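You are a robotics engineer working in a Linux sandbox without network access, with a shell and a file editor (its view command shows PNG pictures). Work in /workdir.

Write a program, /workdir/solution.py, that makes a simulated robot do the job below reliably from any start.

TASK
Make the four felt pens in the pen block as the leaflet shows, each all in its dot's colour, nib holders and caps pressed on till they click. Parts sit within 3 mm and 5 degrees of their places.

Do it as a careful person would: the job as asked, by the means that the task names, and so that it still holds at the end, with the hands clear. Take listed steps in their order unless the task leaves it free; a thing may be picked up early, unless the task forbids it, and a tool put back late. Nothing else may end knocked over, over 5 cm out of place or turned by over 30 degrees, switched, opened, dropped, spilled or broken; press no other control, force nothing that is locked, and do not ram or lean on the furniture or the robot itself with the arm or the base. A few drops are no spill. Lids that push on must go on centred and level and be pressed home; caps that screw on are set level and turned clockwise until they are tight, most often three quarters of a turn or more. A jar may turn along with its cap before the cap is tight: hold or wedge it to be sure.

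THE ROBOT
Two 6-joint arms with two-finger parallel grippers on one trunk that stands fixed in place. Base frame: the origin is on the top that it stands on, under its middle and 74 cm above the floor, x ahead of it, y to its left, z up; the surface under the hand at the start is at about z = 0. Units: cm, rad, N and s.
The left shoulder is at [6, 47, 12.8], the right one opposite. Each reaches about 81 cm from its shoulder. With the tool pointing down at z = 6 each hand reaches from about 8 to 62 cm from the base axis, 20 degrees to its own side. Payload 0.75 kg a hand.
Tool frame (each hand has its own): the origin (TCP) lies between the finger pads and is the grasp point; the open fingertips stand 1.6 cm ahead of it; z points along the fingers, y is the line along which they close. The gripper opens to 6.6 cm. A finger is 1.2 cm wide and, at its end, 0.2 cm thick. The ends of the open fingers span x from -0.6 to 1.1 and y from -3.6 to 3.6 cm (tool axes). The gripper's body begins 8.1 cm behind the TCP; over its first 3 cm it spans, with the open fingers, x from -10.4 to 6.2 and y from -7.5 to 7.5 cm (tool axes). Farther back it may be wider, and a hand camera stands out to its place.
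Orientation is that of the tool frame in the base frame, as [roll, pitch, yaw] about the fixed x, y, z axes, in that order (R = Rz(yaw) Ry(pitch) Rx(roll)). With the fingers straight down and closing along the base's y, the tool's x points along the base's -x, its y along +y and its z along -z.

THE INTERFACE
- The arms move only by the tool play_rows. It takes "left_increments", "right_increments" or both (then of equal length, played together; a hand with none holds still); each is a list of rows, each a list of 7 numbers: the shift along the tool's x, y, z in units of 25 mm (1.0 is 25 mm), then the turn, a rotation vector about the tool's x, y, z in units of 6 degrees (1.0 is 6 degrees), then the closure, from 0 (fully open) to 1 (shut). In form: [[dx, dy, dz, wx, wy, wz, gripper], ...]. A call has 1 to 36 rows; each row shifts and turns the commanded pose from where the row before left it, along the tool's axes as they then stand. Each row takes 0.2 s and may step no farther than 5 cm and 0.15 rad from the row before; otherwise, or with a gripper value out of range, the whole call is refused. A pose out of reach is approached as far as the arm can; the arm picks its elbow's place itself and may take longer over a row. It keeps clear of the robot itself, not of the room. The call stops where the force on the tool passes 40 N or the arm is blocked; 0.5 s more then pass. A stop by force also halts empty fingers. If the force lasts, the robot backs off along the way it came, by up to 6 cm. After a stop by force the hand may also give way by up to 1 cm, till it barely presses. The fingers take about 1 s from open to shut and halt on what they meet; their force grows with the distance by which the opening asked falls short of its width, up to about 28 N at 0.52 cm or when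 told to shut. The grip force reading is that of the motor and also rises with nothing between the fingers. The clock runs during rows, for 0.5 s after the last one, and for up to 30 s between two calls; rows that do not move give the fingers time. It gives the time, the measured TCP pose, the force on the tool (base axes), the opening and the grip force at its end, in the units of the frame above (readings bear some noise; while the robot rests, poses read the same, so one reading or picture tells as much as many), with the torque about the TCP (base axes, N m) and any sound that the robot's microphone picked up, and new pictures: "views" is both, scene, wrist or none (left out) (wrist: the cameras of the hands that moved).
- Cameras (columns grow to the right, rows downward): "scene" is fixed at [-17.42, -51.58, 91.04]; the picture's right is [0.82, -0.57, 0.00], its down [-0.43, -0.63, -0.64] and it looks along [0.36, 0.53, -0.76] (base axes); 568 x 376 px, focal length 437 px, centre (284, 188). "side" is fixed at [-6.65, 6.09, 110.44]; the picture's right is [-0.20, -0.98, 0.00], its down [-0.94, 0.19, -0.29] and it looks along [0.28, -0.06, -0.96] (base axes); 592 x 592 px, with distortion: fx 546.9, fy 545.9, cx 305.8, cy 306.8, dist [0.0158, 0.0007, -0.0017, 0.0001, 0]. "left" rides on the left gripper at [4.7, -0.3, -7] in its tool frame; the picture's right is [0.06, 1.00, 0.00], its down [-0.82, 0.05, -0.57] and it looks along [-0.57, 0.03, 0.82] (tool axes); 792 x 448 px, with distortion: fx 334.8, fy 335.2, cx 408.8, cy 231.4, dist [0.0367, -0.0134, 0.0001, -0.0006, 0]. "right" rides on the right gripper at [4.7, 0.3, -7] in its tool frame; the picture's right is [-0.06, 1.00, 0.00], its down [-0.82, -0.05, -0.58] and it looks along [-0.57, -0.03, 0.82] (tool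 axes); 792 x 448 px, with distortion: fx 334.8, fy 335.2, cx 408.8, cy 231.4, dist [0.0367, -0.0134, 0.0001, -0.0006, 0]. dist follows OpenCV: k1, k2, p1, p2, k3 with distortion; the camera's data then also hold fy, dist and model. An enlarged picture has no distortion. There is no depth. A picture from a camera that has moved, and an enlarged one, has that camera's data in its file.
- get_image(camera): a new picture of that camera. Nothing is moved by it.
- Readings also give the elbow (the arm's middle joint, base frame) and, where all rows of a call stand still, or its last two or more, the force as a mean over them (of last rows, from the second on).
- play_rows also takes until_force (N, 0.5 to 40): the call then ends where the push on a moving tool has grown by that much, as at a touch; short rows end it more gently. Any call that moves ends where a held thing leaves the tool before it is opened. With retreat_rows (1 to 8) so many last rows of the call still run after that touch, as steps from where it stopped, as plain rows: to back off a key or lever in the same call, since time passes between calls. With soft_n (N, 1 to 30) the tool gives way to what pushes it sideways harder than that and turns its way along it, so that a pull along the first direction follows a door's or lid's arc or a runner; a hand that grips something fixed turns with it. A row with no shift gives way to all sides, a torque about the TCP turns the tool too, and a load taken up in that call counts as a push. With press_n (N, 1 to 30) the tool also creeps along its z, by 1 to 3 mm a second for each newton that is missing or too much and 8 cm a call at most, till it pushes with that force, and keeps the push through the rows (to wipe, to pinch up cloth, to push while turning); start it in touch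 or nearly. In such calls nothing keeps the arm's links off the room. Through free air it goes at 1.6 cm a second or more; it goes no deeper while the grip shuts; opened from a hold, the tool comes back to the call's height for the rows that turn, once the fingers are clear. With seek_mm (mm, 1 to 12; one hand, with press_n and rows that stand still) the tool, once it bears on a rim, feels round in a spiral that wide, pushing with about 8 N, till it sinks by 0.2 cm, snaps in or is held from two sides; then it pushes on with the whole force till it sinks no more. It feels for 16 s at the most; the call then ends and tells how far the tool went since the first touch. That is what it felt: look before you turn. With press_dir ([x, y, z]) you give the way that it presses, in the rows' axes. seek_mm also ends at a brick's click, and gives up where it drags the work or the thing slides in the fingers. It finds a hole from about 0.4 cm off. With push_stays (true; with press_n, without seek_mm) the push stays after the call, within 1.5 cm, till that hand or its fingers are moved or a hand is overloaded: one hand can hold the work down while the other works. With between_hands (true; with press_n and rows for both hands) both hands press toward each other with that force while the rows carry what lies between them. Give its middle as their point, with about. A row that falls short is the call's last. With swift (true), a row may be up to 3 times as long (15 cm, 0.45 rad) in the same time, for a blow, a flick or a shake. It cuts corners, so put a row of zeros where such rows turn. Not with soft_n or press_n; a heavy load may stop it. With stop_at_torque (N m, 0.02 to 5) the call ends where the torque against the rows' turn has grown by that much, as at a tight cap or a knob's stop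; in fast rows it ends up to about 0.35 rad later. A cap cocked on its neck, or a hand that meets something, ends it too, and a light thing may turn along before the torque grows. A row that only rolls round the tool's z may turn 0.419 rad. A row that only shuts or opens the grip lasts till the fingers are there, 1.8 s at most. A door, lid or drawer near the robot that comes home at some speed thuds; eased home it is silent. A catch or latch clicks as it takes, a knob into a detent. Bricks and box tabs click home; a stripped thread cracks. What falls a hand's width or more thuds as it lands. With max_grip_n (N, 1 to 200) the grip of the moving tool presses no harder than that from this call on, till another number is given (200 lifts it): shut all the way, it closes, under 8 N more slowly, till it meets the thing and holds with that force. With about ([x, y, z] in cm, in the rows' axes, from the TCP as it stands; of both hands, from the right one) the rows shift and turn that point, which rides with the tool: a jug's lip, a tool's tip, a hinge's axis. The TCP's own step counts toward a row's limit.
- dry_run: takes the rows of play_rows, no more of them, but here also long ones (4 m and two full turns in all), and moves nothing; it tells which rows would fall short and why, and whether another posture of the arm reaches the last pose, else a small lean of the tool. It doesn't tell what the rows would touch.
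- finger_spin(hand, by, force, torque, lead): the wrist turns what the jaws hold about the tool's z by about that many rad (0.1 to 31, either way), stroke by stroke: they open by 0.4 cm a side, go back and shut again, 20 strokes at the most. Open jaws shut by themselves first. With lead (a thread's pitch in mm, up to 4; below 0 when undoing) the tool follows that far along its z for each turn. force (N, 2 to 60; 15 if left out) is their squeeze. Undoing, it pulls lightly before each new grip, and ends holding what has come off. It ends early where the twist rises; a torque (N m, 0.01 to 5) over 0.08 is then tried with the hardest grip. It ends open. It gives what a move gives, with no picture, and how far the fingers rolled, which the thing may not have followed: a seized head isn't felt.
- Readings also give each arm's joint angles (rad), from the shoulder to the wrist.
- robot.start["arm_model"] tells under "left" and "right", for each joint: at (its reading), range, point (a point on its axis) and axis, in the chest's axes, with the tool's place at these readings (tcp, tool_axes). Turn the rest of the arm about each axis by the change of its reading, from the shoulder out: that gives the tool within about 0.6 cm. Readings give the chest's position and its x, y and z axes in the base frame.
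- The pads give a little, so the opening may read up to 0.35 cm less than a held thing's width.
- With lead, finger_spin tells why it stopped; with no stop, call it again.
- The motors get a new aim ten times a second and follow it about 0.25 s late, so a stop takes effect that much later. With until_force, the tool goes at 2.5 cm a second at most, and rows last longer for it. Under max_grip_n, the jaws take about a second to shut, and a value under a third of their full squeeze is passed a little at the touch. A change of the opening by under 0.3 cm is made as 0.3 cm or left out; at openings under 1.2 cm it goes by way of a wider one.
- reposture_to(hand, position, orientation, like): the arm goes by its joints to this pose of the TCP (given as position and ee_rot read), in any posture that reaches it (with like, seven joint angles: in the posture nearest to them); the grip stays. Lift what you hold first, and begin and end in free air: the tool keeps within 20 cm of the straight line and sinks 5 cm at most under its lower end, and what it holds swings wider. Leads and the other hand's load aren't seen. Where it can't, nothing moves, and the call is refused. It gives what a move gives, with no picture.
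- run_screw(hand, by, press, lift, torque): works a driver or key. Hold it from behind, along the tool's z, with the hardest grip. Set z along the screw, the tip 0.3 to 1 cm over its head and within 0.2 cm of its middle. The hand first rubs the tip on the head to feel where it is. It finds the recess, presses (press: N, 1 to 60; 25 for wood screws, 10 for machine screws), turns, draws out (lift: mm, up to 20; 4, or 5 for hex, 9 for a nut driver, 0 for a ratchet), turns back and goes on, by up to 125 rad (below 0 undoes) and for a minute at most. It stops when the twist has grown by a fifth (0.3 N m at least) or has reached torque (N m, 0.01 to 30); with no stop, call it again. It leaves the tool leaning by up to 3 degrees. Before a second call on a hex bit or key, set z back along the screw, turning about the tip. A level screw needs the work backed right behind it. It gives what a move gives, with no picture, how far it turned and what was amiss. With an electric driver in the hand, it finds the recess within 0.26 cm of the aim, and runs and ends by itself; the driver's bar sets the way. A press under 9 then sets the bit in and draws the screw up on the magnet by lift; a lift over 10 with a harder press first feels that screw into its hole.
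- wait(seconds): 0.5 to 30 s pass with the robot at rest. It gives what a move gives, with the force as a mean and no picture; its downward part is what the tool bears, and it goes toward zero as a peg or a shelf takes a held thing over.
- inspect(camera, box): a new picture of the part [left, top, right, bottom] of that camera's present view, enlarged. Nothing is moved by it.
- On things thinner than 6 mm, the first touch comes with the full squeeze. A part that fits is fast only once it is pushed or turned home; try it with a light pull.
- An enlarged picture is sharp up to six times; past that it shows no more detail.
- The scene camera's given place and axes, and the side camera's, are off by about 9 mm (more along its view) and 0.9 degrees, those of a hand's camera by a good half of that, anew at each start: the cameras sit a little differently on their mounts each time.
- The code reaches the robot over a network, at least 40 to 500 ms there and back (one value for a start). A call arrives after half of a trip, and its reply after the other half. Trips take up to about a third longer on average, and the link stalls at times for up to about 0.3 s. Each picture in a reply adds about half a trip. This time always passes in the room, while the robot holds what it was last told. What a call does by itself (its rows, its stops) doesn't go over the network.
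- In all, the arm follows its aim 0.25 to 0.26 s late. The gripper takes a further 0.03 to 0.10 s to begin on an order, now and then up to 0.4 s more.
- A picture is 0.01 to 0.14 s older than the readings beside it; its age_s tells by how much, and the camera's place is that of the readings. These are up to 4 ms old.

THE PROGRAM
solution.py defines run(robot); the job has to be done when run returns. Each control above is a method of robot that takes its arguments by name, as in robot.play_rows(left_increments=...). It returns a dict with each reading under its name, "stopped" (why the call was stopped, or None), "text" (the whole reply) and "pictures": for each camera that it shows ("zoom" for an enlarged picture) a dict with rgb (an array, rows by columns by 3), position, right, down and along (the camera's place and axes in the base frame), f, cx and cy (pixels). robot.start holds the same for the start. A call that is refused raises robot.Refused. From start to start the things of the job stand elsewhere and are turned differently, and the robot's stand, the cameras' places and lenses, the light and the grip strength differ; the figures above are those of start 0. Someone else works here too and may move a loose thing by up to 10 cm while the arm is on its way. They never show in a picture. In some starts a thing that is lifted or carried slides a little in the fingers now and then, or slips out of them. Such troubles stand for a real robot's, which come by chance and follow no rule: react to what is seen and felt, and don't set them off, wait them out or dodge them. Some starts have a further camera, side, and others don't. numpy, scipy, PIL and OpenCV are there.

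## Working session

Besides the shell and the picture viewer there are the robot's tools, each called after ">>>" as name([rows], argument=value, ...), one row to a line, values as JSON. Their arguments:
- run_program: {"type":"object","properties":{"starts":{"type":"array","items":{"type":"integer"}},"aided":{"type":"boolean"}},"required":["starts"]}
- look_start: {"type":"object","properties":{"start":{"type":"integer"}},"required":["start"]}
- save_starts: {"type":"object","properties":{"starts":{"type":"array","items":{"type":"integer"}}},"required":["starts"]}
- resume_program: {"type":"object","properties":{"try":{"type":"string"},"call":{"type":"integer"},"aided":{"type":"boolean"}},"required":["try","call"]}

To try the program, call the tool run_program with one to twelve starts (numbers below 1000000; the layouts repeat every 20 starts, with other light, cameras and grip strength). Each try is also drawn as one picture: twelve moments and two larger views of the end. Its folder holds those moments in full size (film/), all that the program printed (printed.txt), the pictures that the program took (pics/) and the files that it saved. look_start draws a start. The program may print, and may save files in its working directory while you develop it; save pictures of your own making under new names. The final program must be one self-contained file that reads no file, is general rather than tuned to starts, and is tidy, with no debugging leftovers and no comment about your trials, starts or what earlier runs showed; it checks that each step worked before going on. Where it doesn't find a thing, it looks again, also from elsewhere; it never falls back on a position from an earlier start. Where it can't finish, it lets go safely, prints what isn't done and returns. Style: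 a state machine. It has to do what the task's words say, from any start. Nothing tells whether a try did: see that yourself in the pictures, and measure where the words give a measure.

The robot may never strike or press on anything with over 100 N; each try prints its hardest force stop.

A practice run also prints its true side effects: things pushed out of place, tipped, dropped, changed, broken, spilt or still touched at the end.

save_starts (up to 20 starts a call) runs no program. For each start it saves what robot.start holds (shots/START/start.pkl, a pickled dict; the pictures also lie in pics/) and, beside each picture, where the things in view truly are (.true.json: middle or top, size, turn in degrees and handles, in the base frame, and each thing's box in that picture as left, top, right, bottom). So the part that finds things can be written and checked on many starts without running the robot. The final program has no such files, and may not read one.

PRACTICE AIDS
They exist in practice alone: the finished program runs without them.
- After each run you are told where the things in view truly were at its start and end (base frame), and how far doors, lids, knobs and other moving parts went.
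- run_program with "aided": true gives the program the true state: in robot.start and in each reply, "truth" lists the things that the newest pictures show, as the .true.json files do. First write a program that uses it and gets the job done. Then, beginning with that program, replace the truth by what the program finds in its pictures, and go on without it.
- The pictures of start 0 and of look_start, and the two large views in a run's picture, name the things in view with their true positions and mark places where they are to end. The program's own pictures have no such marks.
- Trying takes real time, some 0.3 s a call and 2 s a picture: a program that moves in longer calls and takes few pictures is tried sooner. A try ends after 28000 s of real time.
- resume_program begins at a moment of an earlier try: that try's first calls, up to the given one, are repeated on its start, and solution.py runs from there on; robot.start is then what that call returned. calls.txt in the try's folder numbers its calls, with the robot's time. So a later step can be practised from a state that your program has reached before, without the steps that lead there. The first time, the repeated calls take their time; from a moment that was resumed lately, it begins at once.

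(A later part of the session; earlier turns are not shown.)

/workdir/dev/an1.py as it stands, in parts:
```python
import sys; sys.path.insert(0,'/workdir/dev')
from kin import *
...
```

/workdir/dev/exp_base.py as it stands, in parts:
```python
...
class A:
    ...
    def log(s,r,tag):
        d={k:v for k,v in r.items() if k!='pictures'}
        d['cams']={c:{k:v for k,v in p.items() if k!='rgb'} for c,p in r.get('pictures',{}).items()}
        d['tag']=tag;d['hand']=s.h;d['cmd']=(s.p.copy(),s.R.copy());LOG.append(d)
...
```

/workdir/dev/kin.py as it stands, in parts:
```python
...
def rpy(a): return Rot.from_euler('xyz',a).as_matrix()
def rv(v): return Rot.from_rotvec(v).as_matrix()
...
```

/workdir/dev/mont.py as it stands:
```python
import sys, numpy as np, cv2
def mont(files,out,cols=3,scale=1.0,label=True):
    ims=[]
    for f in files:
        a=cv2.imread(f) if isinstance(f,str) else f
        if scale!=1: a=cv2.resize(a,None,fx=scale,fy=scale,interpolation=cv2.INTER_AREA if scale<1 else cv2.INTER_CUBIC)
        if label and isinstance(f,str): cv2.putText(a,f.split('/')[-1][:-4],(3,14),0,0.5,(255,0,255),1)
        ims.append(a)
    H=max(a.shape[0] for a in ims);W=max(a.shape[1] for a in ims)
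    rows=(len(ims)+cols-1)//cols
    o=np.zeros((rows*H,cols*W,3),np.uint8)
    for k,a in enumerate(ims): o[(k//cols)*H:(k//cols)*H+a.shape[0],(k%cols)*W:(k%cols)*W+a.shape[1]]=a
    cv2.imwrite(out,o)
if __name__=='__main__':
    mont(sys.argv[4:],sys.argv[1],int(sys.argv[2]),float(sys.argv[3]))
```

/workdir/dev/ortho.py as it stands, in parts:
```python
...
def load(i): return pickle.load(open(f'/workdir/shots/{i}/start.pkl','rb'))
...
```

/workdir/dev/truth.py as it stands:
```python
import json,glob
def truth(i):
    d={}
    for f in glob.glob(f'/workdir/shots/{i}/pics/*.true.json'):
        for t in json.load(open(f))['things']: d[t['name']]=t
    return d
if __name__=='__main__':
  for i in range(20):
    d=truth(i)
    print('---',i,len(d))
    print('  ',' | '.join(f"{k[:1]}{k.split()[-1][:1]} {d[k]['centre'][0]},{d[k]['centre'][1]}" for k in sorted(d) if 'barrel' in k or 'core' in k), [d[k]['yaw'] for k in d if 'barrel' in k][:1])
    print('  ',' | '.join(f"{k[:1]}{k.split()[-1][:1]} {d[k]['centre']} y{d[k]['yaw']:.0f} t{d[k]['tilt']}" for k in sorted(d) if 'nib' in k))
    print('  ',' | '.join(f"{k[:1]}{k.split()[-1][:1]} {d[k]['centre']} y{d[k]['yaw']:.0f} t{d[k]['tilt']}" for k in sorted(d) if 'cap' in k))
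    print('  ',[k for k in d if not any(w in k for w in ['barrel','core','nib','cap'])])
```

View /workdir/viz/a.png

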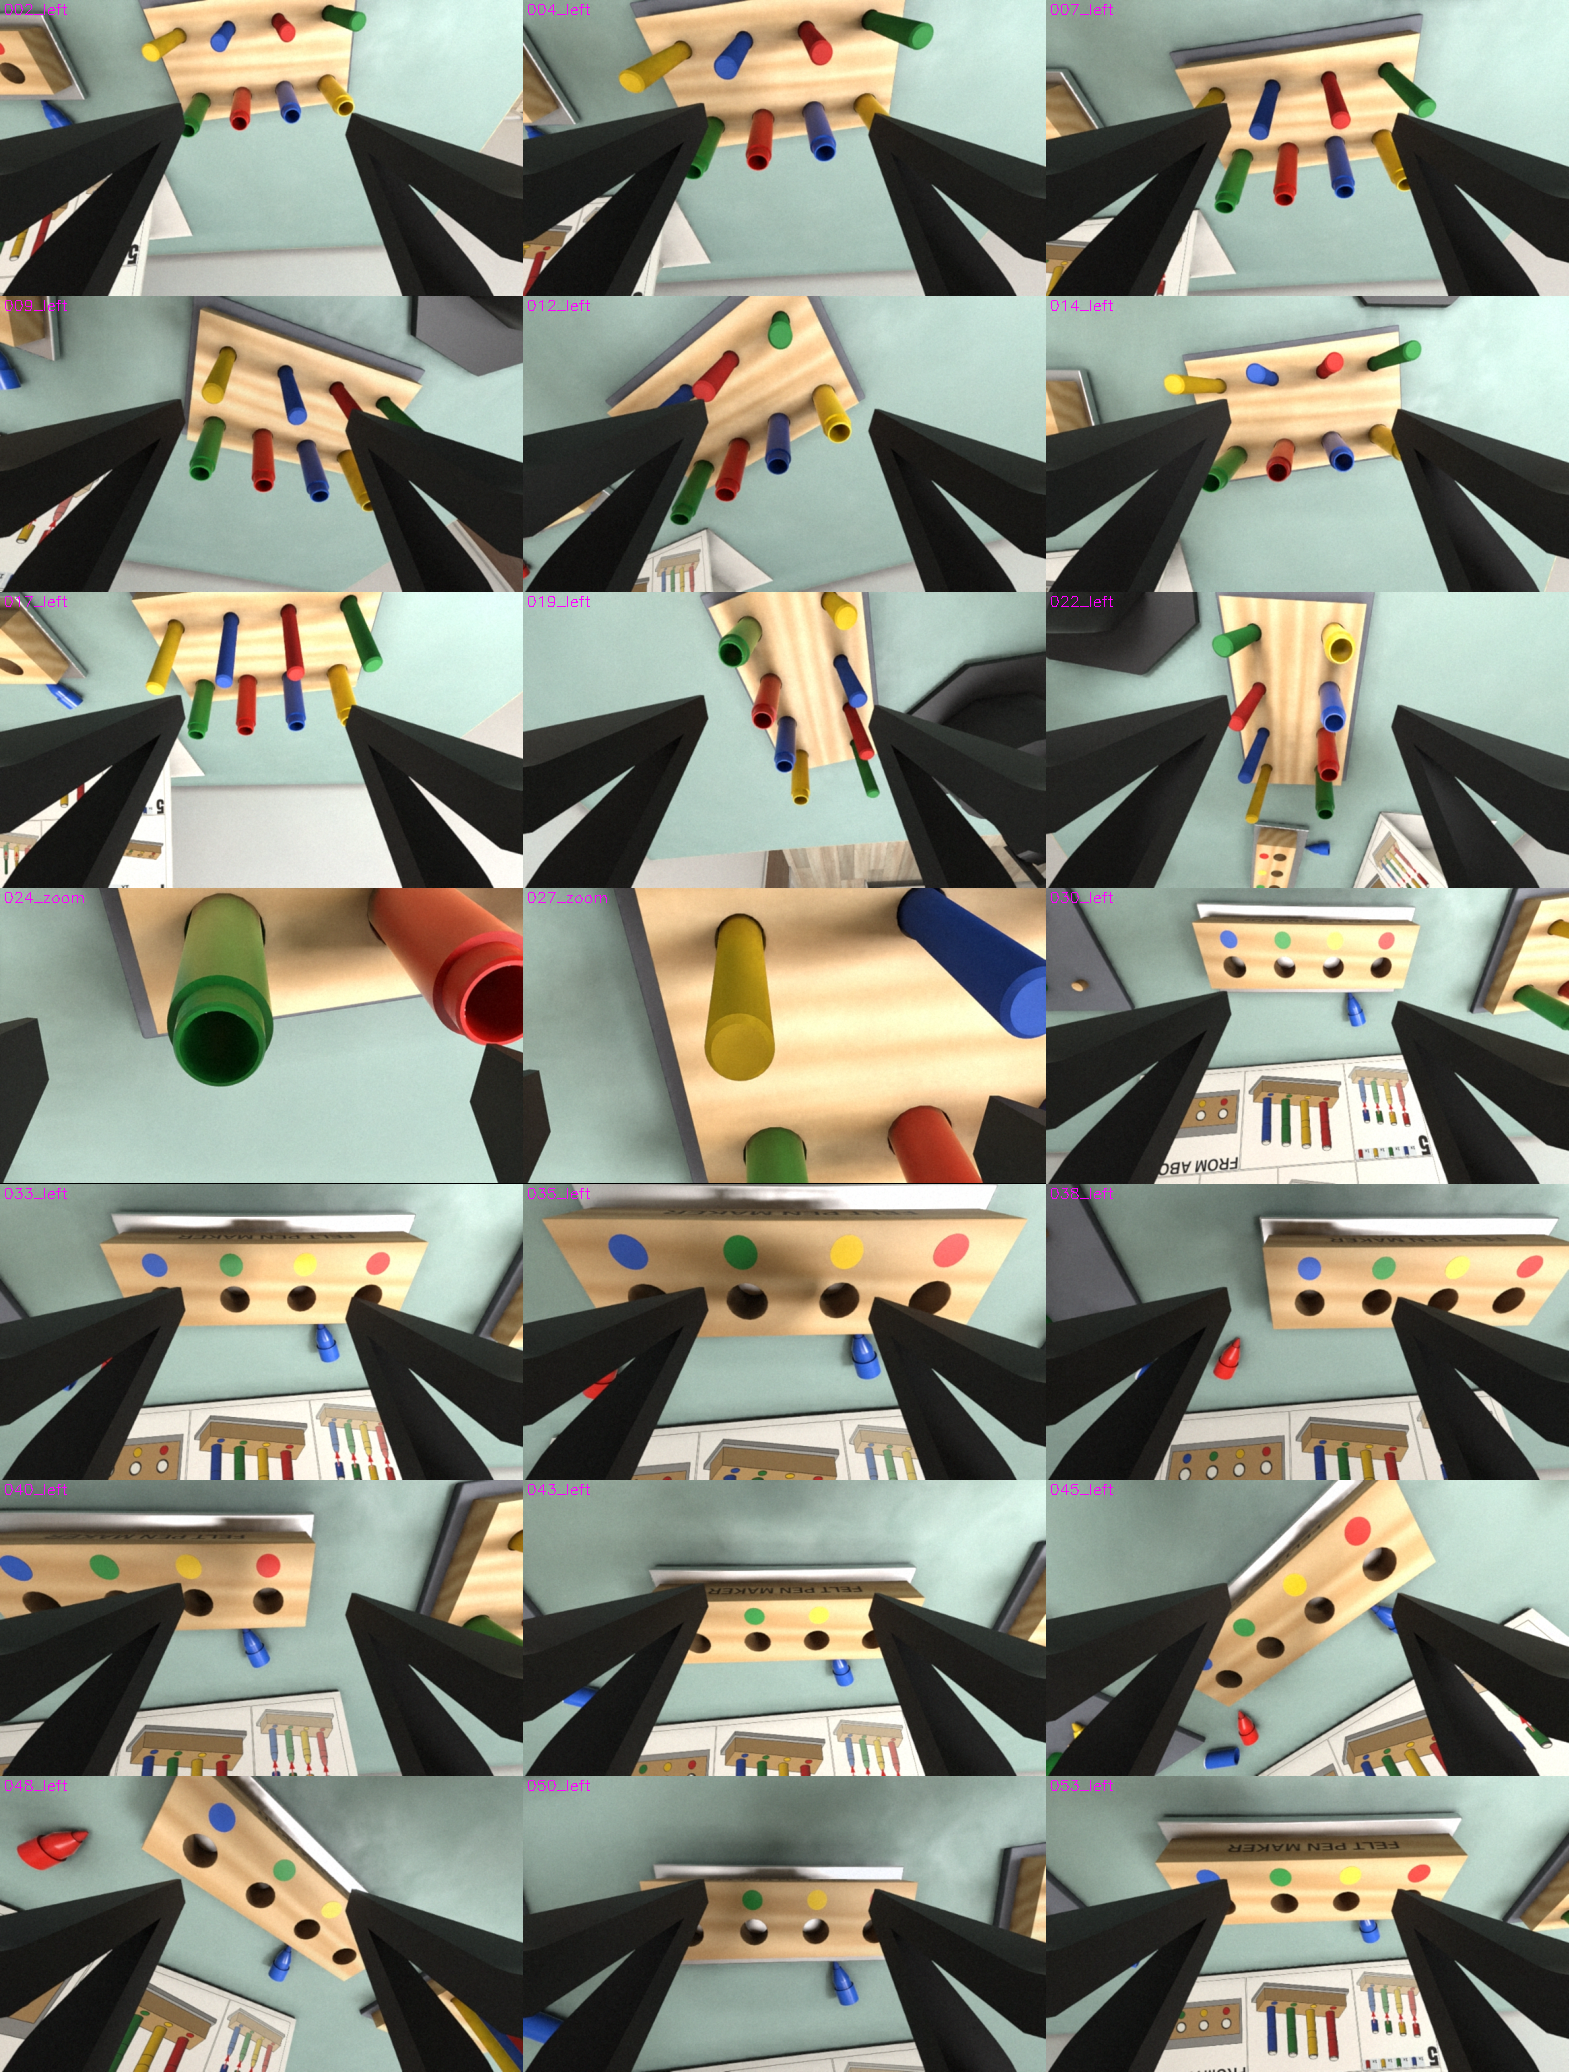

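```bash
cd /workdir; p=runs/004_start0/pics; python3 dev/mont.py viz/a.png 3 0.66 $p/{056,061,064,066}_zoom.png $p/{070,073}_right.png $p/{075,077,080,082,086,089}_zoom.png $p/{093,095,107}_right.png; python3 -c "
import pickle
L=pickle.load(open('runs/004_start0/log.pkl','rb'))
for d in L:
    if 'short' in d['text']: print(d['text'][:1500]); break
"
```

```text
clock: 63.9
left_position: [20.73, 3.81, 11.57]
left_ee_rot: [3.119, 0.223, 3.131]
left_wrist_force: [1.8, -7.4, -0.5]
left_torque: [0.14, 0.06, 0.05]
left_gripper_width: 6.59
left_grasp_force: 0.0
left_joint angles: [1.339, 0.349, 0.0, 1.489, -0.23, 1.279, 1.395]
left_elbow: [9.69, 31.57, 38.91]
left hand out of reach, approached as far as the arm can: row 6 (row 6: the arm would meet the robot's body; short by 0.7 cm and 0.122 rad)
right_position: [39.62, -47.06, 21.75]
right_ee_rot: [3.141, -0.012, 3.14]
right_wrist_force: [-0.3, 1.0, -0.2]
right_torque: [0.01, -0.04, 0.0]
right_gripper_width: 6.59
right_grasp_force: 0.1
right_joint angles: [-0.002, -0.068, 0.0, 1.686, 0.0, 1.538, -0.002]
right_elbow: [9.89, -46.99, 43.11]
left joints allow a turn about the tool's z of: [4.363, -1.571]
chest position: [-0.0, -0.02, 12.79]
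chest axes: [[1.0, 0.0, 0.0], [0.0, 1.0, 0.0], [0.0, 0.0, 1.0]]
```

View /workdir/viz/a.png

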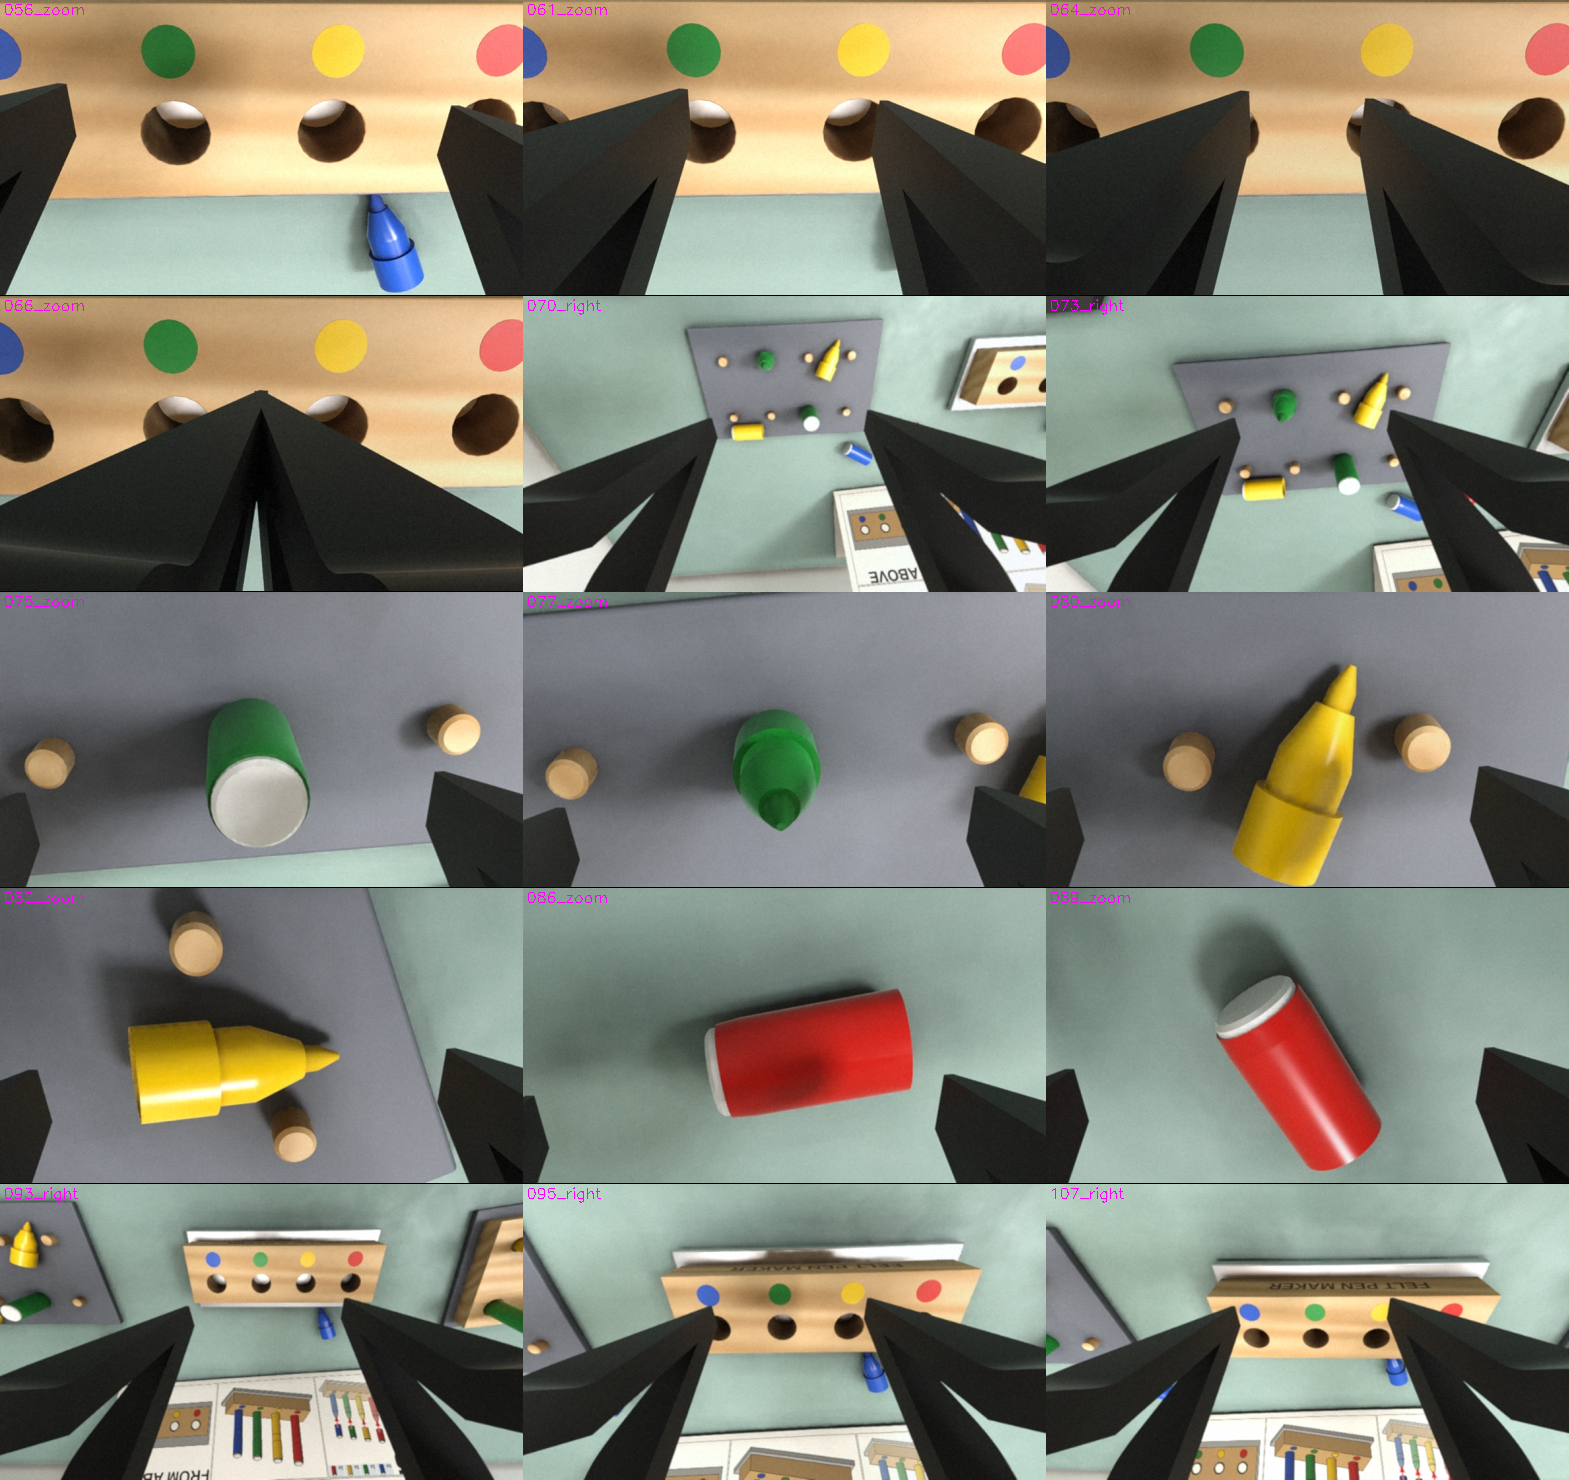

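```bash
cd /workdir; cat > dev/cal1.py <<'E'
import sys; sys.path.insert(0,'/workdir/dev')
from kin import *
import cv2, json, glob
from scipy.optimize import least_squares
from scipy.ndimage import map_coordinates
np.set_printoptions(precision=2,suppress=True,linewidth=200)
def loadrun(run):
    L=pickle.load(open(run+'/log.pkl','rb'))
    files=sorted(f for f in glob.glob(run+'/pics/*.png') if '/000_' not in f)
    D=[d for d in L if d['cams']]
    assert len(D)==len(files),(len(D),len(files))
    for d,f in zip(D,files):
        c=list(d['cams'].values())[0];im=cv2.imread(f)[...,::-1].copy()
        if 'dist' in c:
            K=np.array([[c['f'],0,c['cx']-.5],[0,c['fy'],c['cy']-.5],[0,0,1]]);K2=K.copy();K2[1,1]=c['f']
            im=cv2.undistort(im,K,np.array(c['dist']),None,K2)
        U,_,V=np.linalg.svd(np.array([c['right'],c['down'],c['along']]).T)
        d.update(im=im,file=f,f=c['f'],c=np.array([c['cx']-.5,c['cy']-.5]),Rc=U@V,pc=np.array(c['position']))
    return D
def proj(d,pc,Rc,X):
    x=(X-pc)@Rc;return d['c']+d['f']*x[...,:2]/x[...,2:]
def samp(im,P):
    return cv2.remap(im.astype(np.float32),P[...,0].astype(np.float32),P[...,1].astype(np.float32),cv2.INTER_LINEAR,borderValue=(0,0,0))
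def edges(im,P,N,L):
    t=np.arange(-L-2,L+2.01,0.5);S=samp(im,P[:,None]+t[None,:,None]*N[:,None])
    G=np.linalg.norm(S[:,4:]-S[:,:-4],axis=2);tt=t[2:-2]
    G2=G*np.exp(-0.5*(tt/L)**2)
    k=np.clip(G2.argmax(1),2,len(tt)-3);i=np.arange(len(P))
    w=G[i[:,None],k[:,None]+np.arange(-2,3)];w=np.maximum(w-0.6*w.max(1,keepdims=True),0)+1e-9
    off=(w*tt[k[:,None]+np.arange(-2,3)]).sum(1)/w.sum(1)
    out=S[i,np.minimum(k+2+6,len(t)-1)]
    return off,G[i,k],out,S[i,np.maximum(k+2-6,0)]
ang=np.linspace(0,2*np.pi,48,endpoint=False);circ=np.stack([np.cos(ang),np.sin(ang),0*ang],1)
def block_pts(g):
    dx,rd,rh=g
    C=np.array([[x,y,0] for y in(7.5,2.5,-2.5,-7.5) for x in(0,-dx)]);r=np.array([rh,rd]*4)
    return (C[:,None]+r[:,None,None]*circ).reshape(-1,3),np.tile(circ,(8,1))
def dots(d):
    hsv=cv2.cvtColor(cv2.GaussianBlur(d['im'],(0,0),1),cv2.COLOR_RGB2HSV).astype(int);H,S,V=hsv.transpose(2,0,1)
    out={}
    for k,m in enumerate([((H<6)|(H>170))&(S>90),(H>20)&(H<35)&(S>90),(H>45)&(H<72)&(S>80),(H>100)&(H<125)&(S>90)]):
        n,lab,st,ce=cv2.connectedComponentsWithStats((m&(V>60)).astype(np.uint8))
        out[k]=[ce[i] for i in range(1,n) if st[i,4]>100 and st[i,4]>0.6*st[i,2]*st[i,3]]
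    return out
if __name__=='__main__':
    D=loadrun('runs/004_start0');B=[d for d in D if 'block' in d['tag'] or 'grip' in d['tag']]
    g=np.array([2.5,0.75,1.1]);O=np.array([27.8,5,3.5])
    for d in B:
        C=np.array([[-2.5,y,0] for y in(7.5,2.5,-2.5,-7.5)])+O
        uv=proj(d,d['pc'],d['Rc'],C);dd=dots(d);pairs=[]
        for k in range(4):
            if dd[k]:
                j=np.argmin([np.linalg.norm(q-uv[k]) for q in dd[k]])
                if np.linalg.norm(dd[k][j]-uv[k])<0.17*d['f']: pairs.append((k,dd[k][j]))
        def f(x): return np.r_[np.concatenate([proj(d,d['pc']+x[:3],rv(x[3:])@d['Rc'],C[k])-q for k,q in pairs]),x[:3]/1,x[3:]/0.05]
        x=least_squares(f,np.zeros(6)).x;d['x']=x
    for it,L in enumerate([8,6,4,3,2,2]):
        P3,N3=block_pts(g);obs=[]
        for d in B:
            x=d['x'];pc=d['pc']+x[:3];Rc=rv(x[3:])@d['Rc']
            P=proj(d,pc,Rc,P3+O);T=proj(d,pc,Rc,P3+O+0.01*np.cross([0,0,1],N3))-P;N=np.stack([T[:,1],-T[:,0]],1);N/=np.linalg.norm(N,axis=1)[:,None]
            N*=np.sign(((proj(d,pc,Rc,P3+O+0.01*N3)-P)*N).sum(1))[:,None]
            off,G,out,ins=edges(d['im'],P,N,L*d['f']/335)
            ok=(G>25)&(out.max(1)>90)
            d['e']=(ok,P+off[:,None]*N,N)
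        def res(d,x,g):
            ok,Q,N=d['e'];P3,_=block_pts(g)
            return np.r_[((proj(d,d['pc']+x[:3],rv(x[3:])@d['Rc'],P3+O)-Q)*N).sum(1)[ok],x[:3]/3,x[3:]/.2]
        if it<2:
            for d in B: d['x']=least_squares(lambda x:res(d,x,g),d['x'],loss='cauchy',f_scale=1.5).x
        r=least_squares(lambda z:np.concatenate([res(d,z[3+6*i:9+6*i],z[:3]) for i,d in enumerate(B)]),np.r_[g,np.concatenate([d['x'] for d in B])],loss='cauchy',f_scale=0.5,max_nfev=15)
        g=r.x[:3]
        for i,d in enumerate(B): d['x']=r.x[3+6*i:9+6*i]
        print(np.round(g,4).tolist(),np.median(abs(r.fun)))
    for d in B:
        x=d['x'];r=res(d,x,g);h=d['hand']
        p=np.array(d[h+'_position']);ptrue=d['pc']+x[:3]+rv(x[3:])@(p-d['pc'])
        print(d['file'][-13:],d['e'][0].sum(),f'{np.median(abs(r)):.2f}','dcam',x[:3],'dtcp',ptrue-p,'rot',np.degrees(x[3:]),'intool',np.degrees(x[3:])@rpy(d[h+'_ee_rot']),np.array(d[h+'_joint angles'])[J])
    pickle.dump([{k:v for k,v in d.items() if k!='im'} for d in B],open('dev/cal_block.pkl','wb'))
E
python3 dev/cal1.py
```

```text
[2.5926, 0.7785, 1.0851] 0.16196862400007833
[2.5936, 0.7805, 1.0897] 0.1533541193658928
[2.5939, 0.7805, 1.0896] 0.15468916939565044
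[2.5939, 0.7806, 1.0897] 0.15006882703556368
[2.594, 0.7806, 1.0897] 0.1453089050325108
[2.594, 0.7806, 1.0897] 0.14511681155669234
/030_left.png 358 0.14 dcam [ 0.38  0.69 -0.71] dtcp [ 0.74  0.8  -0.46] rot [ 2.42 -2.87 -2.18] intool [-2.43 -2.87  2.17] [ 1.18  0.38  1.15 -0.    1.62  1.17]
/033_left.png 336 0.11 dcam [ 0.54  0.76 -0.99] dtcp [ 0.86  0.82 -0.76] rot [ 2.48 -2.61 -2.79] intool [-2.48 -2.58  2.81] [ 1.18  0.4   1.36 -0.    1.37  1.17]
/035_left.png 340 0.14 dcam [ 0.66  0.8  -1.09] dtcp [ 0.95  0.84 -0.88] rot [ 2.53 -2.39 -3.04] intool [-2.51 -2.39  3.06] [ 1.14  0.46  1.4  -0.    1.27  1.14]
/038_left.png 369 0.14 dcam [ 0.49  0.38 -1.06] dtcp [ 0.83  0.47 -0.82] rot [ 2.39 -2.75 -2.33] intool [-2.4  -2.75  2.32] [ 1.23  0.67  0.94 -0.    1.55  1.22]
/040_left.png 314 0.13 dcam [ 0.57  1.13 -0.98] dtcp [ 0.88  1.17 -0.76] rot [ 2.49 -2.45 -3.15] intool [-2.51 -2.51  3.1 ] [ 1.11  0.21  1.68 -0.    1.26  1.11]
/043_left.png 250 0.12 dcam [ 0.39  0.89 -1.12] dtcp [ 0.75  0.88 -0.87] rot [ 2.14 -2.92 -3.04] intool [-2.14 -2.92  3.04] [ 1.26  0.35  1.46 -0.01  1.33  1.25]
/045_left.png 356 0.12 dcam [ 0.78  0.77 -0.84] dtcp [ 0.94  0.88 -0.79] rot [ 2.55 -2.52 -3.1 ] intool [-3.61 -0.34  3.05] [ 1.15  0.3   1.56 -0.01  1.3   0.45]
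/048_left.png 339 0.13 dcam [ 0.24  0.6  -1.11] dtcp [ 0.72  0.71 -0.8 ] rot [ 2.33 -2.81 -2.57] intool [ 0.04 -3.66  2.56] [ 1.21  0.55  1.14 -0.01  1.46  1.9 ]
/050_left.png 260 0.11 dcam [ 0.28  0.75 -1.08] dtcp [ 0.62  0.93 -0.98] rot [ 2.02 -2.23 -2.8 ] intool [-2.84 -2.27  1.91] [1.05 0.52 1.18 0.29 1.63 1.04]
/053_left.png 310 0.14 dcam [ 0.61  0.77 -0.91] dtcp [ 0.91  0.69 -0.58] rot [ 2.33 -2.91 -2.83] intool [-1.68 -2.95  3.22] [ 1.34  0.35  1.49 -0.23  1.28  1.4 ]
/056_zoom.png 263 0.22 dcam [ 0.59  0.76 -1.03] dtcp [ 0.87  0.88 -0.87] rot [ 2.42 -2.06 -2.87] intool [-2.74 -2.07  2.56] [1.12 0.45 1.31 0.1  1.44 1.1 ]
/059_zoom.png 279 0.21 dcam [ 0.56  0.76 -1.03] dtcp [ 0.85  0.88 -0.87] rot [ 2.43 -2.14 -2.86] intool [-2.75 -2.14  2.55] [1.12 0.45 1.3  0.1  1.44 1.1 ]
/061_zoom.png 259 0.20 dcam [ 0.55  0.77 -1.02] dtcp [ 0.84  0.87 -0.86] rot [ 2.39 -2.19 -2.87] intool [-2.71 -2.2   2.56] [1.12 0.45 1.3  0.1  1.44 1.1 ]
/064_zoom.png 258 0.24 dcam [ 0.52  0.79 -1.04] dtcp [ 0.83  0.9  -0.87] rot [ 2.38 -2.31 -2.87] intool [-2.69 -2.32  2.56] [1.12 0.45 1.3  0.1  1.44 1.1 ]
/066_zoom.png 275 0.22 dcam [ 0.55  0.81 -1.02] dtcp [ 0.85  0.91 -0.86] rot [ 2.34 -2.18 -2.89] intool [-2.66 -2.19  2.59] [1.12 0.45 1.3  0.1  1.44 1.1 ]
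093_right.png 384 0.12 dcam [-0.03 -0.56  1.01] dtcp [-0.4  -0.26  0.76] rot [0.61 3.06 2.81] intool [-0.66  3.02 -2.85] [ 1.23  0.86  0.3  -0.02  1.99  1.22]
095_right.png 323 0.11 dcam [ 0.31 -0.41  0.74] dtcp [-0.2  -0.2   0.41] rot [0.99 4.19 1.14] intool [-1.03  4.14 -1.3 ] [ 1.23  0.74  0.85 -0.02  1.59  1.22]
097_right.png 303 0.15 dcam [ 0.15 -0.55  0.72] dtcp [-0.37 -0.38  0.39] rot [1.14 4.15 0.37] intool [-1.14  4.14 -0.52] [ 1.19  0.46  1.31 -0.02  1.4   1.19]
100_right.png 365 0.13 dcam [0.42 0.02 0.68] dtcp [0.12 0.24 0.43] rot [0.66 3.5  2.25] intool [ 1.62  3.15 -2.3 ] [ 1.25  1.02  0.27 -0.02  1.86  1.92]
102_right.png 336 0.18 dcam [ 0.31 -0.84  0.65] dtcp [-0.27 -0.7   0.42] rot [0.83 4.44 0.58] intool [-3.53  2.77 -0.76] [ 1.21  0.56  1.17 -0.02  1.46  0.49]
105_right.png 288 0.16 dcam [ 0.42 -0.6   1.31] dtcp [-0.05 -0.23  1.19] rot [2.11 3.38 2.13] intool [-1.35  3.28 -2.79] [1.12 0.88 0.52 0.31 1.9  1.17]
107_right.png 301 0.12 dcam [ 0.1  -0.39  0.5 ] dtcp [-0.36 -0.34  0.1 ] rot [0.01 4.24 0.53] intool [-0.23  4.21 -0.65] [ 1.34  0.63  1.04 -0.16  1.47  1.32]
```

```bash
cd /workdir; cat > dev/cal2.py <<'E'
import sys; sys.path.insert(0,'/workdir/dev')
from cal1 import *
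from truth import truth
from mont import mont
def unit(v): return v/np.linalg.norm(v,axis=-1,keepdims=True)
def outline(prof,c,a,cam,step=0.12,creases=()):
    """returns (seg index, t, phi) triples, tangent and outward hint"""
    d=cam-c;hc=d@a;e1=d-hc*a;rho=np.linalg.norm(e1);e1=e1/rho;e2=np.cross(a,e1)
    prof=np.array(prof,float);S=np.diff(prof,axis=0);Ls=np.linalg.norm(S,axis=1);nr=S[:,0]/Ls;nh=-S[:,1]/Ls
    out=[]
    for k in range(len(S)):
        if abs(nr[k])>1e-6:
            cs=(prof[k,1]-nh[k]/nr[k]*(hc-prof[k,0]))/rho
            if abs(cs)<1 and nr[k]>0:
                n=max(int(Ls[k]/step),1)
                for sg in(1,-1):
                    for t in (np.arange(n)+.5)/n: out.append((k,t,sg*np.arccos(cs),0))
        if k>0:
            n=max(int(2*np.pi*prof[k,1]/step),6);ph=(np.arange(n)+.5)/n*2*np.pi
            f=[nr[j]*(rho*np.cos(ph)-prof[k,1])+nh[j]*(hc-prof[k,0])>0 for j in(k-1,k)]
            convex=nr[k-1]*nh[k]-nh[k-1]*nr[k]>0
            m=(f[0]!=f[1])&convex
            if k in creases: m=m|(f[0]&f[1])
            for q in ph[m]: out.append((k,0,q,1))
    o=np.array(out);k=o[:,0].astype(int);hr=prof[k]+o[:,1:2]*S[k];rad=np.cos(o[:,2:3])*e1+np.sin(o[:,2:3])*e2
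    X=c+hr[:,:1]*a+hr[:,1:]*rad
    T=np.where(o[:,3:]>0,np.cross(a,rad),S[k,:1]*a+S[k,1:]*rad)
    ray=unit(cam-X);Y=X[:,None]+np.arange(0.05,10,0.05)[None,:,None]*ray[:,None]-c
    hh=Y@a;rr=np.linalg.norm(Y-hh[...,None]*a,axis=2)
    top=np.argmax(prof[:,0]);Rr=np.interp(hh,prof[:top+1,0]+1e-6*np.arange(top+1),prof[:top+1,1],left=0,right=0)
    vis=~(rr<Rr-0.01).any(1)
    return k[vis],o[vis,1],rad[vis],T[vis]
def pts(prof,c,a,a0,k,t,rad):
    prof=np.array(prof,float);hr=prof[k]+t[:,None]*(prof[k+1]-prof[k]);r=unit(rad-(rad@a)[:,None]*a)
    return c+hr[:,:1]*a+hr[:,1:]*r
def measure(d,pc,Rc,prof,c,a,L,creases=(),step=0.12):
    k,t,rad,T=outline(prof,c,a,pc,creases=creases,step=step);X=pts(prof,c,a,a,k,t,rad)
    P=proj(d,pc,Rc,X);Tt=unit(proj(d,pc,Rc,X+0.01*T)-P);N=np.stack([Tt[:,1],-Tt[:,0]],1)
    off,G,out,ins=edges(d['im'],P,N,L);H,W=d['im'].shape[:2]
    ok=(G>15)&(out.max(1)>48)&(ins.max(1)>48)&(P[:,0]>L+3)&(P[:,1]>L+3)&(P[:,0]<W-L-3)&(P[:,1]<H-L-3)
    return k[ok],t[ok],rad[ok],(P+off[:,None]*N)[ok],N[ok]
def draw(d,pc,Rc,prof,c,a,im,creases=()):
    k,t,rad,T=outline(prof,c,a,pc,creases=creases,step=0.08)
    for p in proj(d,pc,Rc,pts(prof,c,a,a,k,t,rad)): cv2.circle(im,(int(p[0]*16),int(p[1]*16)),12,(255,0,255),-1,cv2.LINE_AA,4)
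def backproj(d,uv,z):
    r=d['Rc']@np.r_[(np.array(uv)-d['c'])/d['f'],1];return d['pc']+r*(z-d['pc'][2])/r[2]
def solve(items,mk,g,name,creases=(),Ls=(20,14,10,8,6,4,3,3)):
    g=np.array(g,float);g0=g.copy()
    for it,L in enumerate(Ls):
        E=[measure(d,d['pc'],d['Rc'],mk(g),c,a,L,creases if it>1 else (),0.05) for d,c,a in items]
        def f(z):
            r=[]
            for i,((d,c,a),(k,t,rad,Q,N)) in enumerate(zip(items,E)):
                x=z[len(g)+6*i:][:6];aa=unit(a+x[3:])
                r+=[((proj(d,d['pc'],d['Rc'],pts(mk(z[:len(g)]),c+x[:3],aa,a,k,t,rad))-Q)*N).sum(1),x[:3]*2,x[3:]*10]
            return np.r_[np.concatenate(r),(z[:len(g)]-g0)*(3 if it>1 else 300)]
        r=least_squares(f,np.r_[g,np.zeros(6*len(items))],loss='cauchy',f_scale=max(L/4,0.5),max_nfev=20);g=r.x[:len(g)]
        items=[(d,c+r.x[len(g)+6*i:][:3],unit(a+r.x[len(g)+6*i+3:][:3])) for i,(d,c,a) in enumerate(items)]
    print(name,np.round(g,3).tolist(),np.median(abs(r.fun)))
    ims=[]
    for d,c,a in items:
        im=d['im'][...,::-1].copy();draw(d,d['pc'],d['Rc'],mk(g),c,a,im,creases);ims.append(im);print('  ',c,a)
    return ims
if __name__=='__main__':
    D={int(d['file'].split('/')[-1][:3]):d for d in loadrun('runs/004_start0')}
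    def init(n,uv0,z0,uv1,z1):
        d=D[n];s=792/523;p0=backproj(d,np.array(uv0)*s,z0);p1=backproj(d,np.array(uv1)*s,z1);return d,p0,unit(p1-p0)
    def init2(n,uv0,w,uv1,L,sg):
        d=D[n];s=792/523;ray=lambda uv:d['Rc']@np.r_[(np.array(uv)*s-d['c'])/d['f'],1]
        p0=d['pc']+ray(uv0)*d['f']/s/w;r=unit(ray(uv1));b=r@(p0-d['pc']);t=b+sg*np.sqrt(max(b*b-((p0-d['pc'])@(p0-d['pc'])-L*L),0));return d,p0,unit(d['pc']+t*r-p0)
    ims=[]
    mk=lambda g:[(0,0),(0,1.0),(g[0],1.0),(g[0],g[1]),(g[2],g[1]),(g[3],g[4]),(g[3],g[5]),(g[6],g[7]),(g[8],g[9]),(g[8],0)]
    ims+=solve([init(80,(236,270),0.9,(307,73),0.0),init(82,(135,186),1.2,(339,167),0.4),init2(77,(253,155),41,(257,235),4.5,-1)],mk,[1.6,0.8,2.4,3.6,0.4,0.28,3.95,0.26,4.5,0.06],'nib')
    mk=lambda g:[(0,0),(0,1.05),(g[0],1.05),(g[0],g[1]),(g[2],g[1]),(g[3],g[4]),(g[3],0)]
    ims+=solve([init(86,(378,152),0.6,(187,184),0.6),init(89,(298,255),0.6,(208,116),0.6),init2(75,(251,146),39,(260,210),4.0,-1)],mk,[3.75,1.02,3.9,4.0,0.92],'cap')
    mk=lambda g:[(0,0),(0,1.0),(g[0],1.0),(g[0],g[1]),(8.9-g[2],g[1]),(8.9,g[3]),(8.9,g[4]),(5,g[4])]
    d,c,a=init2(24,(219,158),64,(222,45),6.4,1);ims+=solve([(d,c+8.9*a,-a)],mk,[7.9,0.82,0.08,0.75,0.65],'barrel',creases=(2,6))
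    mk=lambda g:[(0,0),(0,0.6),(9.8-g[0],0.6),(9.8,g[1]),(9.8,0)]
    d,c,a=init2(27,(218,162),58,(218,50),7.3,1);ims+=solve([(d,c+9.8*a,-a)],mk,[0.1,0.5],'core',creases=(3,))
    mont(ims,'viz/a.png',2)
E
python3 dev/cal2.py
```

```text
nib [1.586, 0.826, 2.285, 3.579, 0.423, 0.418, 4.042, 0.257, 4.48, 0.081] 0.22627235592284245
   [ 26.63 -23.75   2.16] [-0.88  0.4  -0.26]
   [ 26.56 -23.34   2.17] [-0.87  0.41 -0.27]
   [ 24.64 -30.89   0.74] [-0.06  0.05  1.  ]
cap [3.78, 0.946, 3.986, 4.041, 0.869] 0.2115319687214576
   [ 15.74 -10.93   0.89] [ 0.14 -0.99  0.01]
   [ 15.69 -10.52   0.87] [ 0.12 -0.99  0.03]
   [ 31.51 -25.77   0.77] [-0.07  0.05  1.  ]
barrel [6.364, 0.995, 2.097, -0.016, 0.65] 0.264089069491645
   [30.14 28.37  3.1 ] [0.02 0.05 1.  ]
core [0.093, 0.53] 0.10308565454062386
   [22.85 27.25  2.5 ] [0.03 0.05 1.  ]
```

View /workdir/viz/a.png

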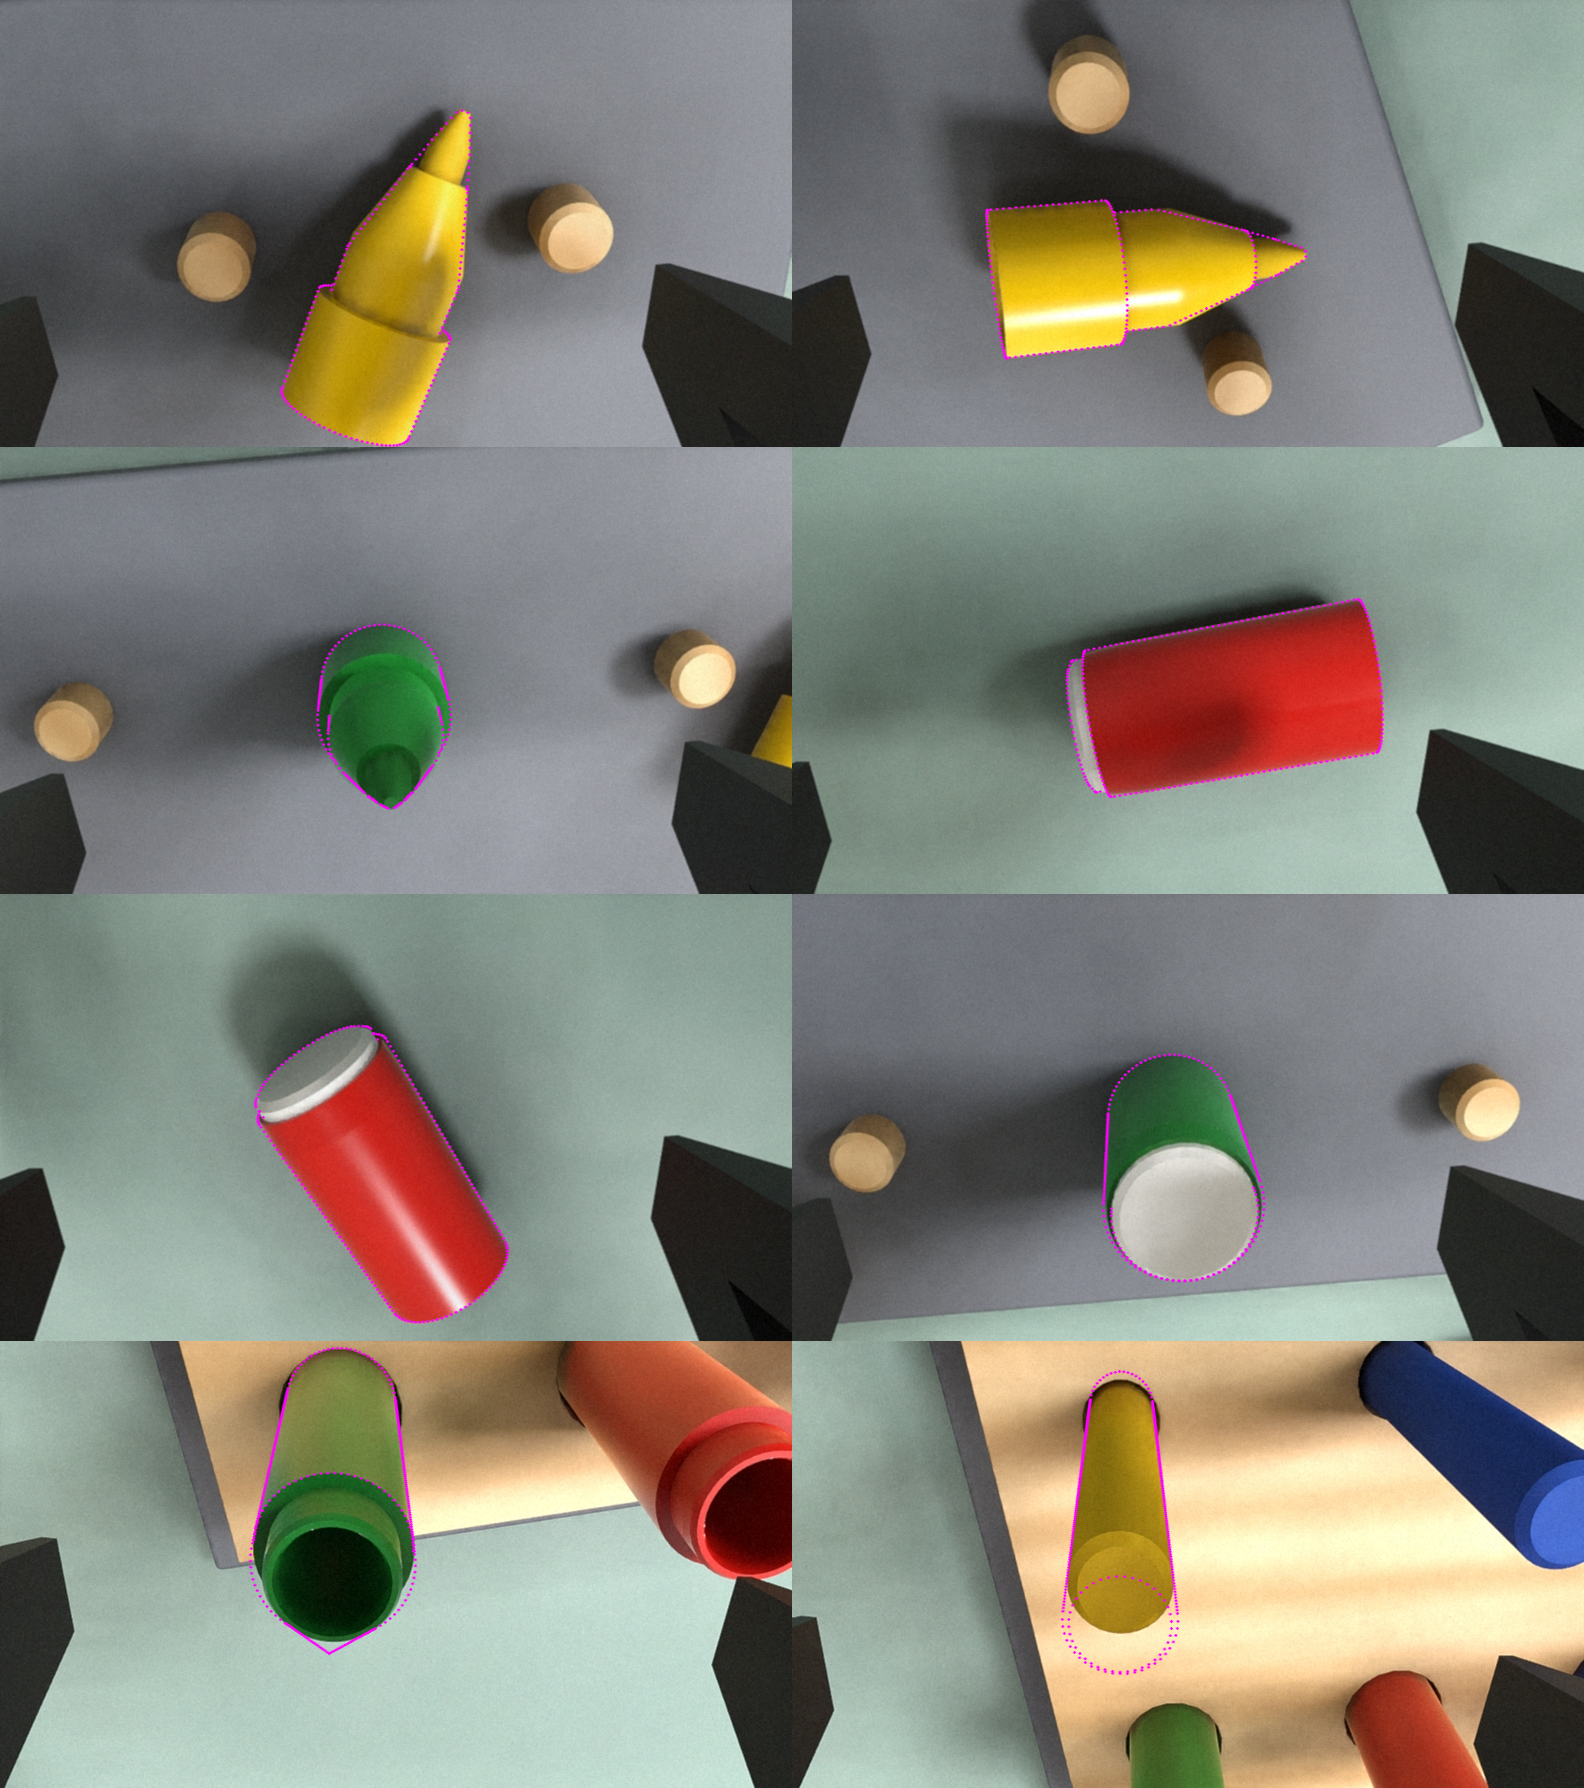

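```bash
cd /workdir; cat > dev/cal3.py <<'E'
import sys; sys.path.insert(0,'/workdir/dev')
from cal2 import *
D={int(d['file'].split('/')[-1][:3]):d for d in loadrun('runs/004_start0')}
def top(n,uv,pxcm,a,L):
    d=D[n];ray=d['Rc']@np.r_[(np.array(uv)-d['c'])/d['f'],1];a=unit(np.array(a));return d,d['pc']+ray*d['f']/pxcm-L*a,a
ims=[]
mk=lambda g:[(2.6,0),(2.6,1.0),(g[0],1.0),(g[0],g[1]),(8.9-g[2],g[1]),(8.9,g[3]),(8.9,g[4]),(5,g[4])]
ims+=solve([top(24,(333,240),89,(0.02,0.05,1),8.9)],mk,[7.9,0.82,0.1,0.75,0.65],'barrel',creases=(2,4,5,6),Ls=(8,6,4,3,3,3,2,2))
mk=lambda g:[(2.6,0),(2.6,0.6),(9.8-g[0],0.6),(9.8,g[1]),(9.8,0)]
ims+=solve([top(27,(329,245),88,(0.03,0.05,1),9.8)],mk,[0.1,0.5],'core',creases=(2,3,),Ls=(8,6,4,3,3,3,2,2))
def init(n,uv0,z0,uv1,z1):
    d=D[n];s=792/523;p0=backproj(d,np.array(uv0)*s,z0);p1=backproj(d,np.array(uv1)*s,z1);return d,p0,unit(p1-p0)
mk=lambda g:[(0,0),(0,1.0),(g[0],1.0),(g[0],g[1]),(g[2],g[1]),(g[3],g[4]),(g[3],g[5]),(g[6],g[5]),(g[7],g[8]),(g[7],0)]
ims+=solve([(D[80],np.array([26.63,-23.75,2.16]),unit(np.array([-.88,.4,-.26]))),(D[82],np.array([26.56,-23.34,2.17]),unit(np.array([-.87,.41,-.27])))],mk,[1.586,0.826,2.285,3.58,0.42,0.29,3.9,4.48,0.07],'nib',Ls=(4,4,4,3,3,3,2,2))
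mont([cv2.resize(ims[0][60:330,200:470],None,fx=2.5,fy=2.5),cv2.resize(ims[1][60:330,200:470],None,fx=2.5,fy=2.5),cv2.resize(ims[2][90:360,250:520],None,fx=2.5,fy=2.5)],'viz/a.png',3)
E
python3 dev/cal3.py
```

```text
barrel [9.027, 0.826, -0.927, 0.75, 0.65] 0.20891546247114215
   [30.11 28.23  0.48] [0.01 0.05 1.  ]
core [0.249, 0.519] 0.3939767479928785
   [22.58 27.16  1.54] [0.06 0.06 1.  ]
nib [1.583, 0.822, 2.474, 3.577, 0.423, 0.292, 3.951, 4.479, 0.079] 0.11399713165007637
   [ 26.63 -23.75   2.16] [-0.88  0.4  -0.26]
   [ 26.55 -23.34   2.17] [-0.87  0.41 -0.27]
```

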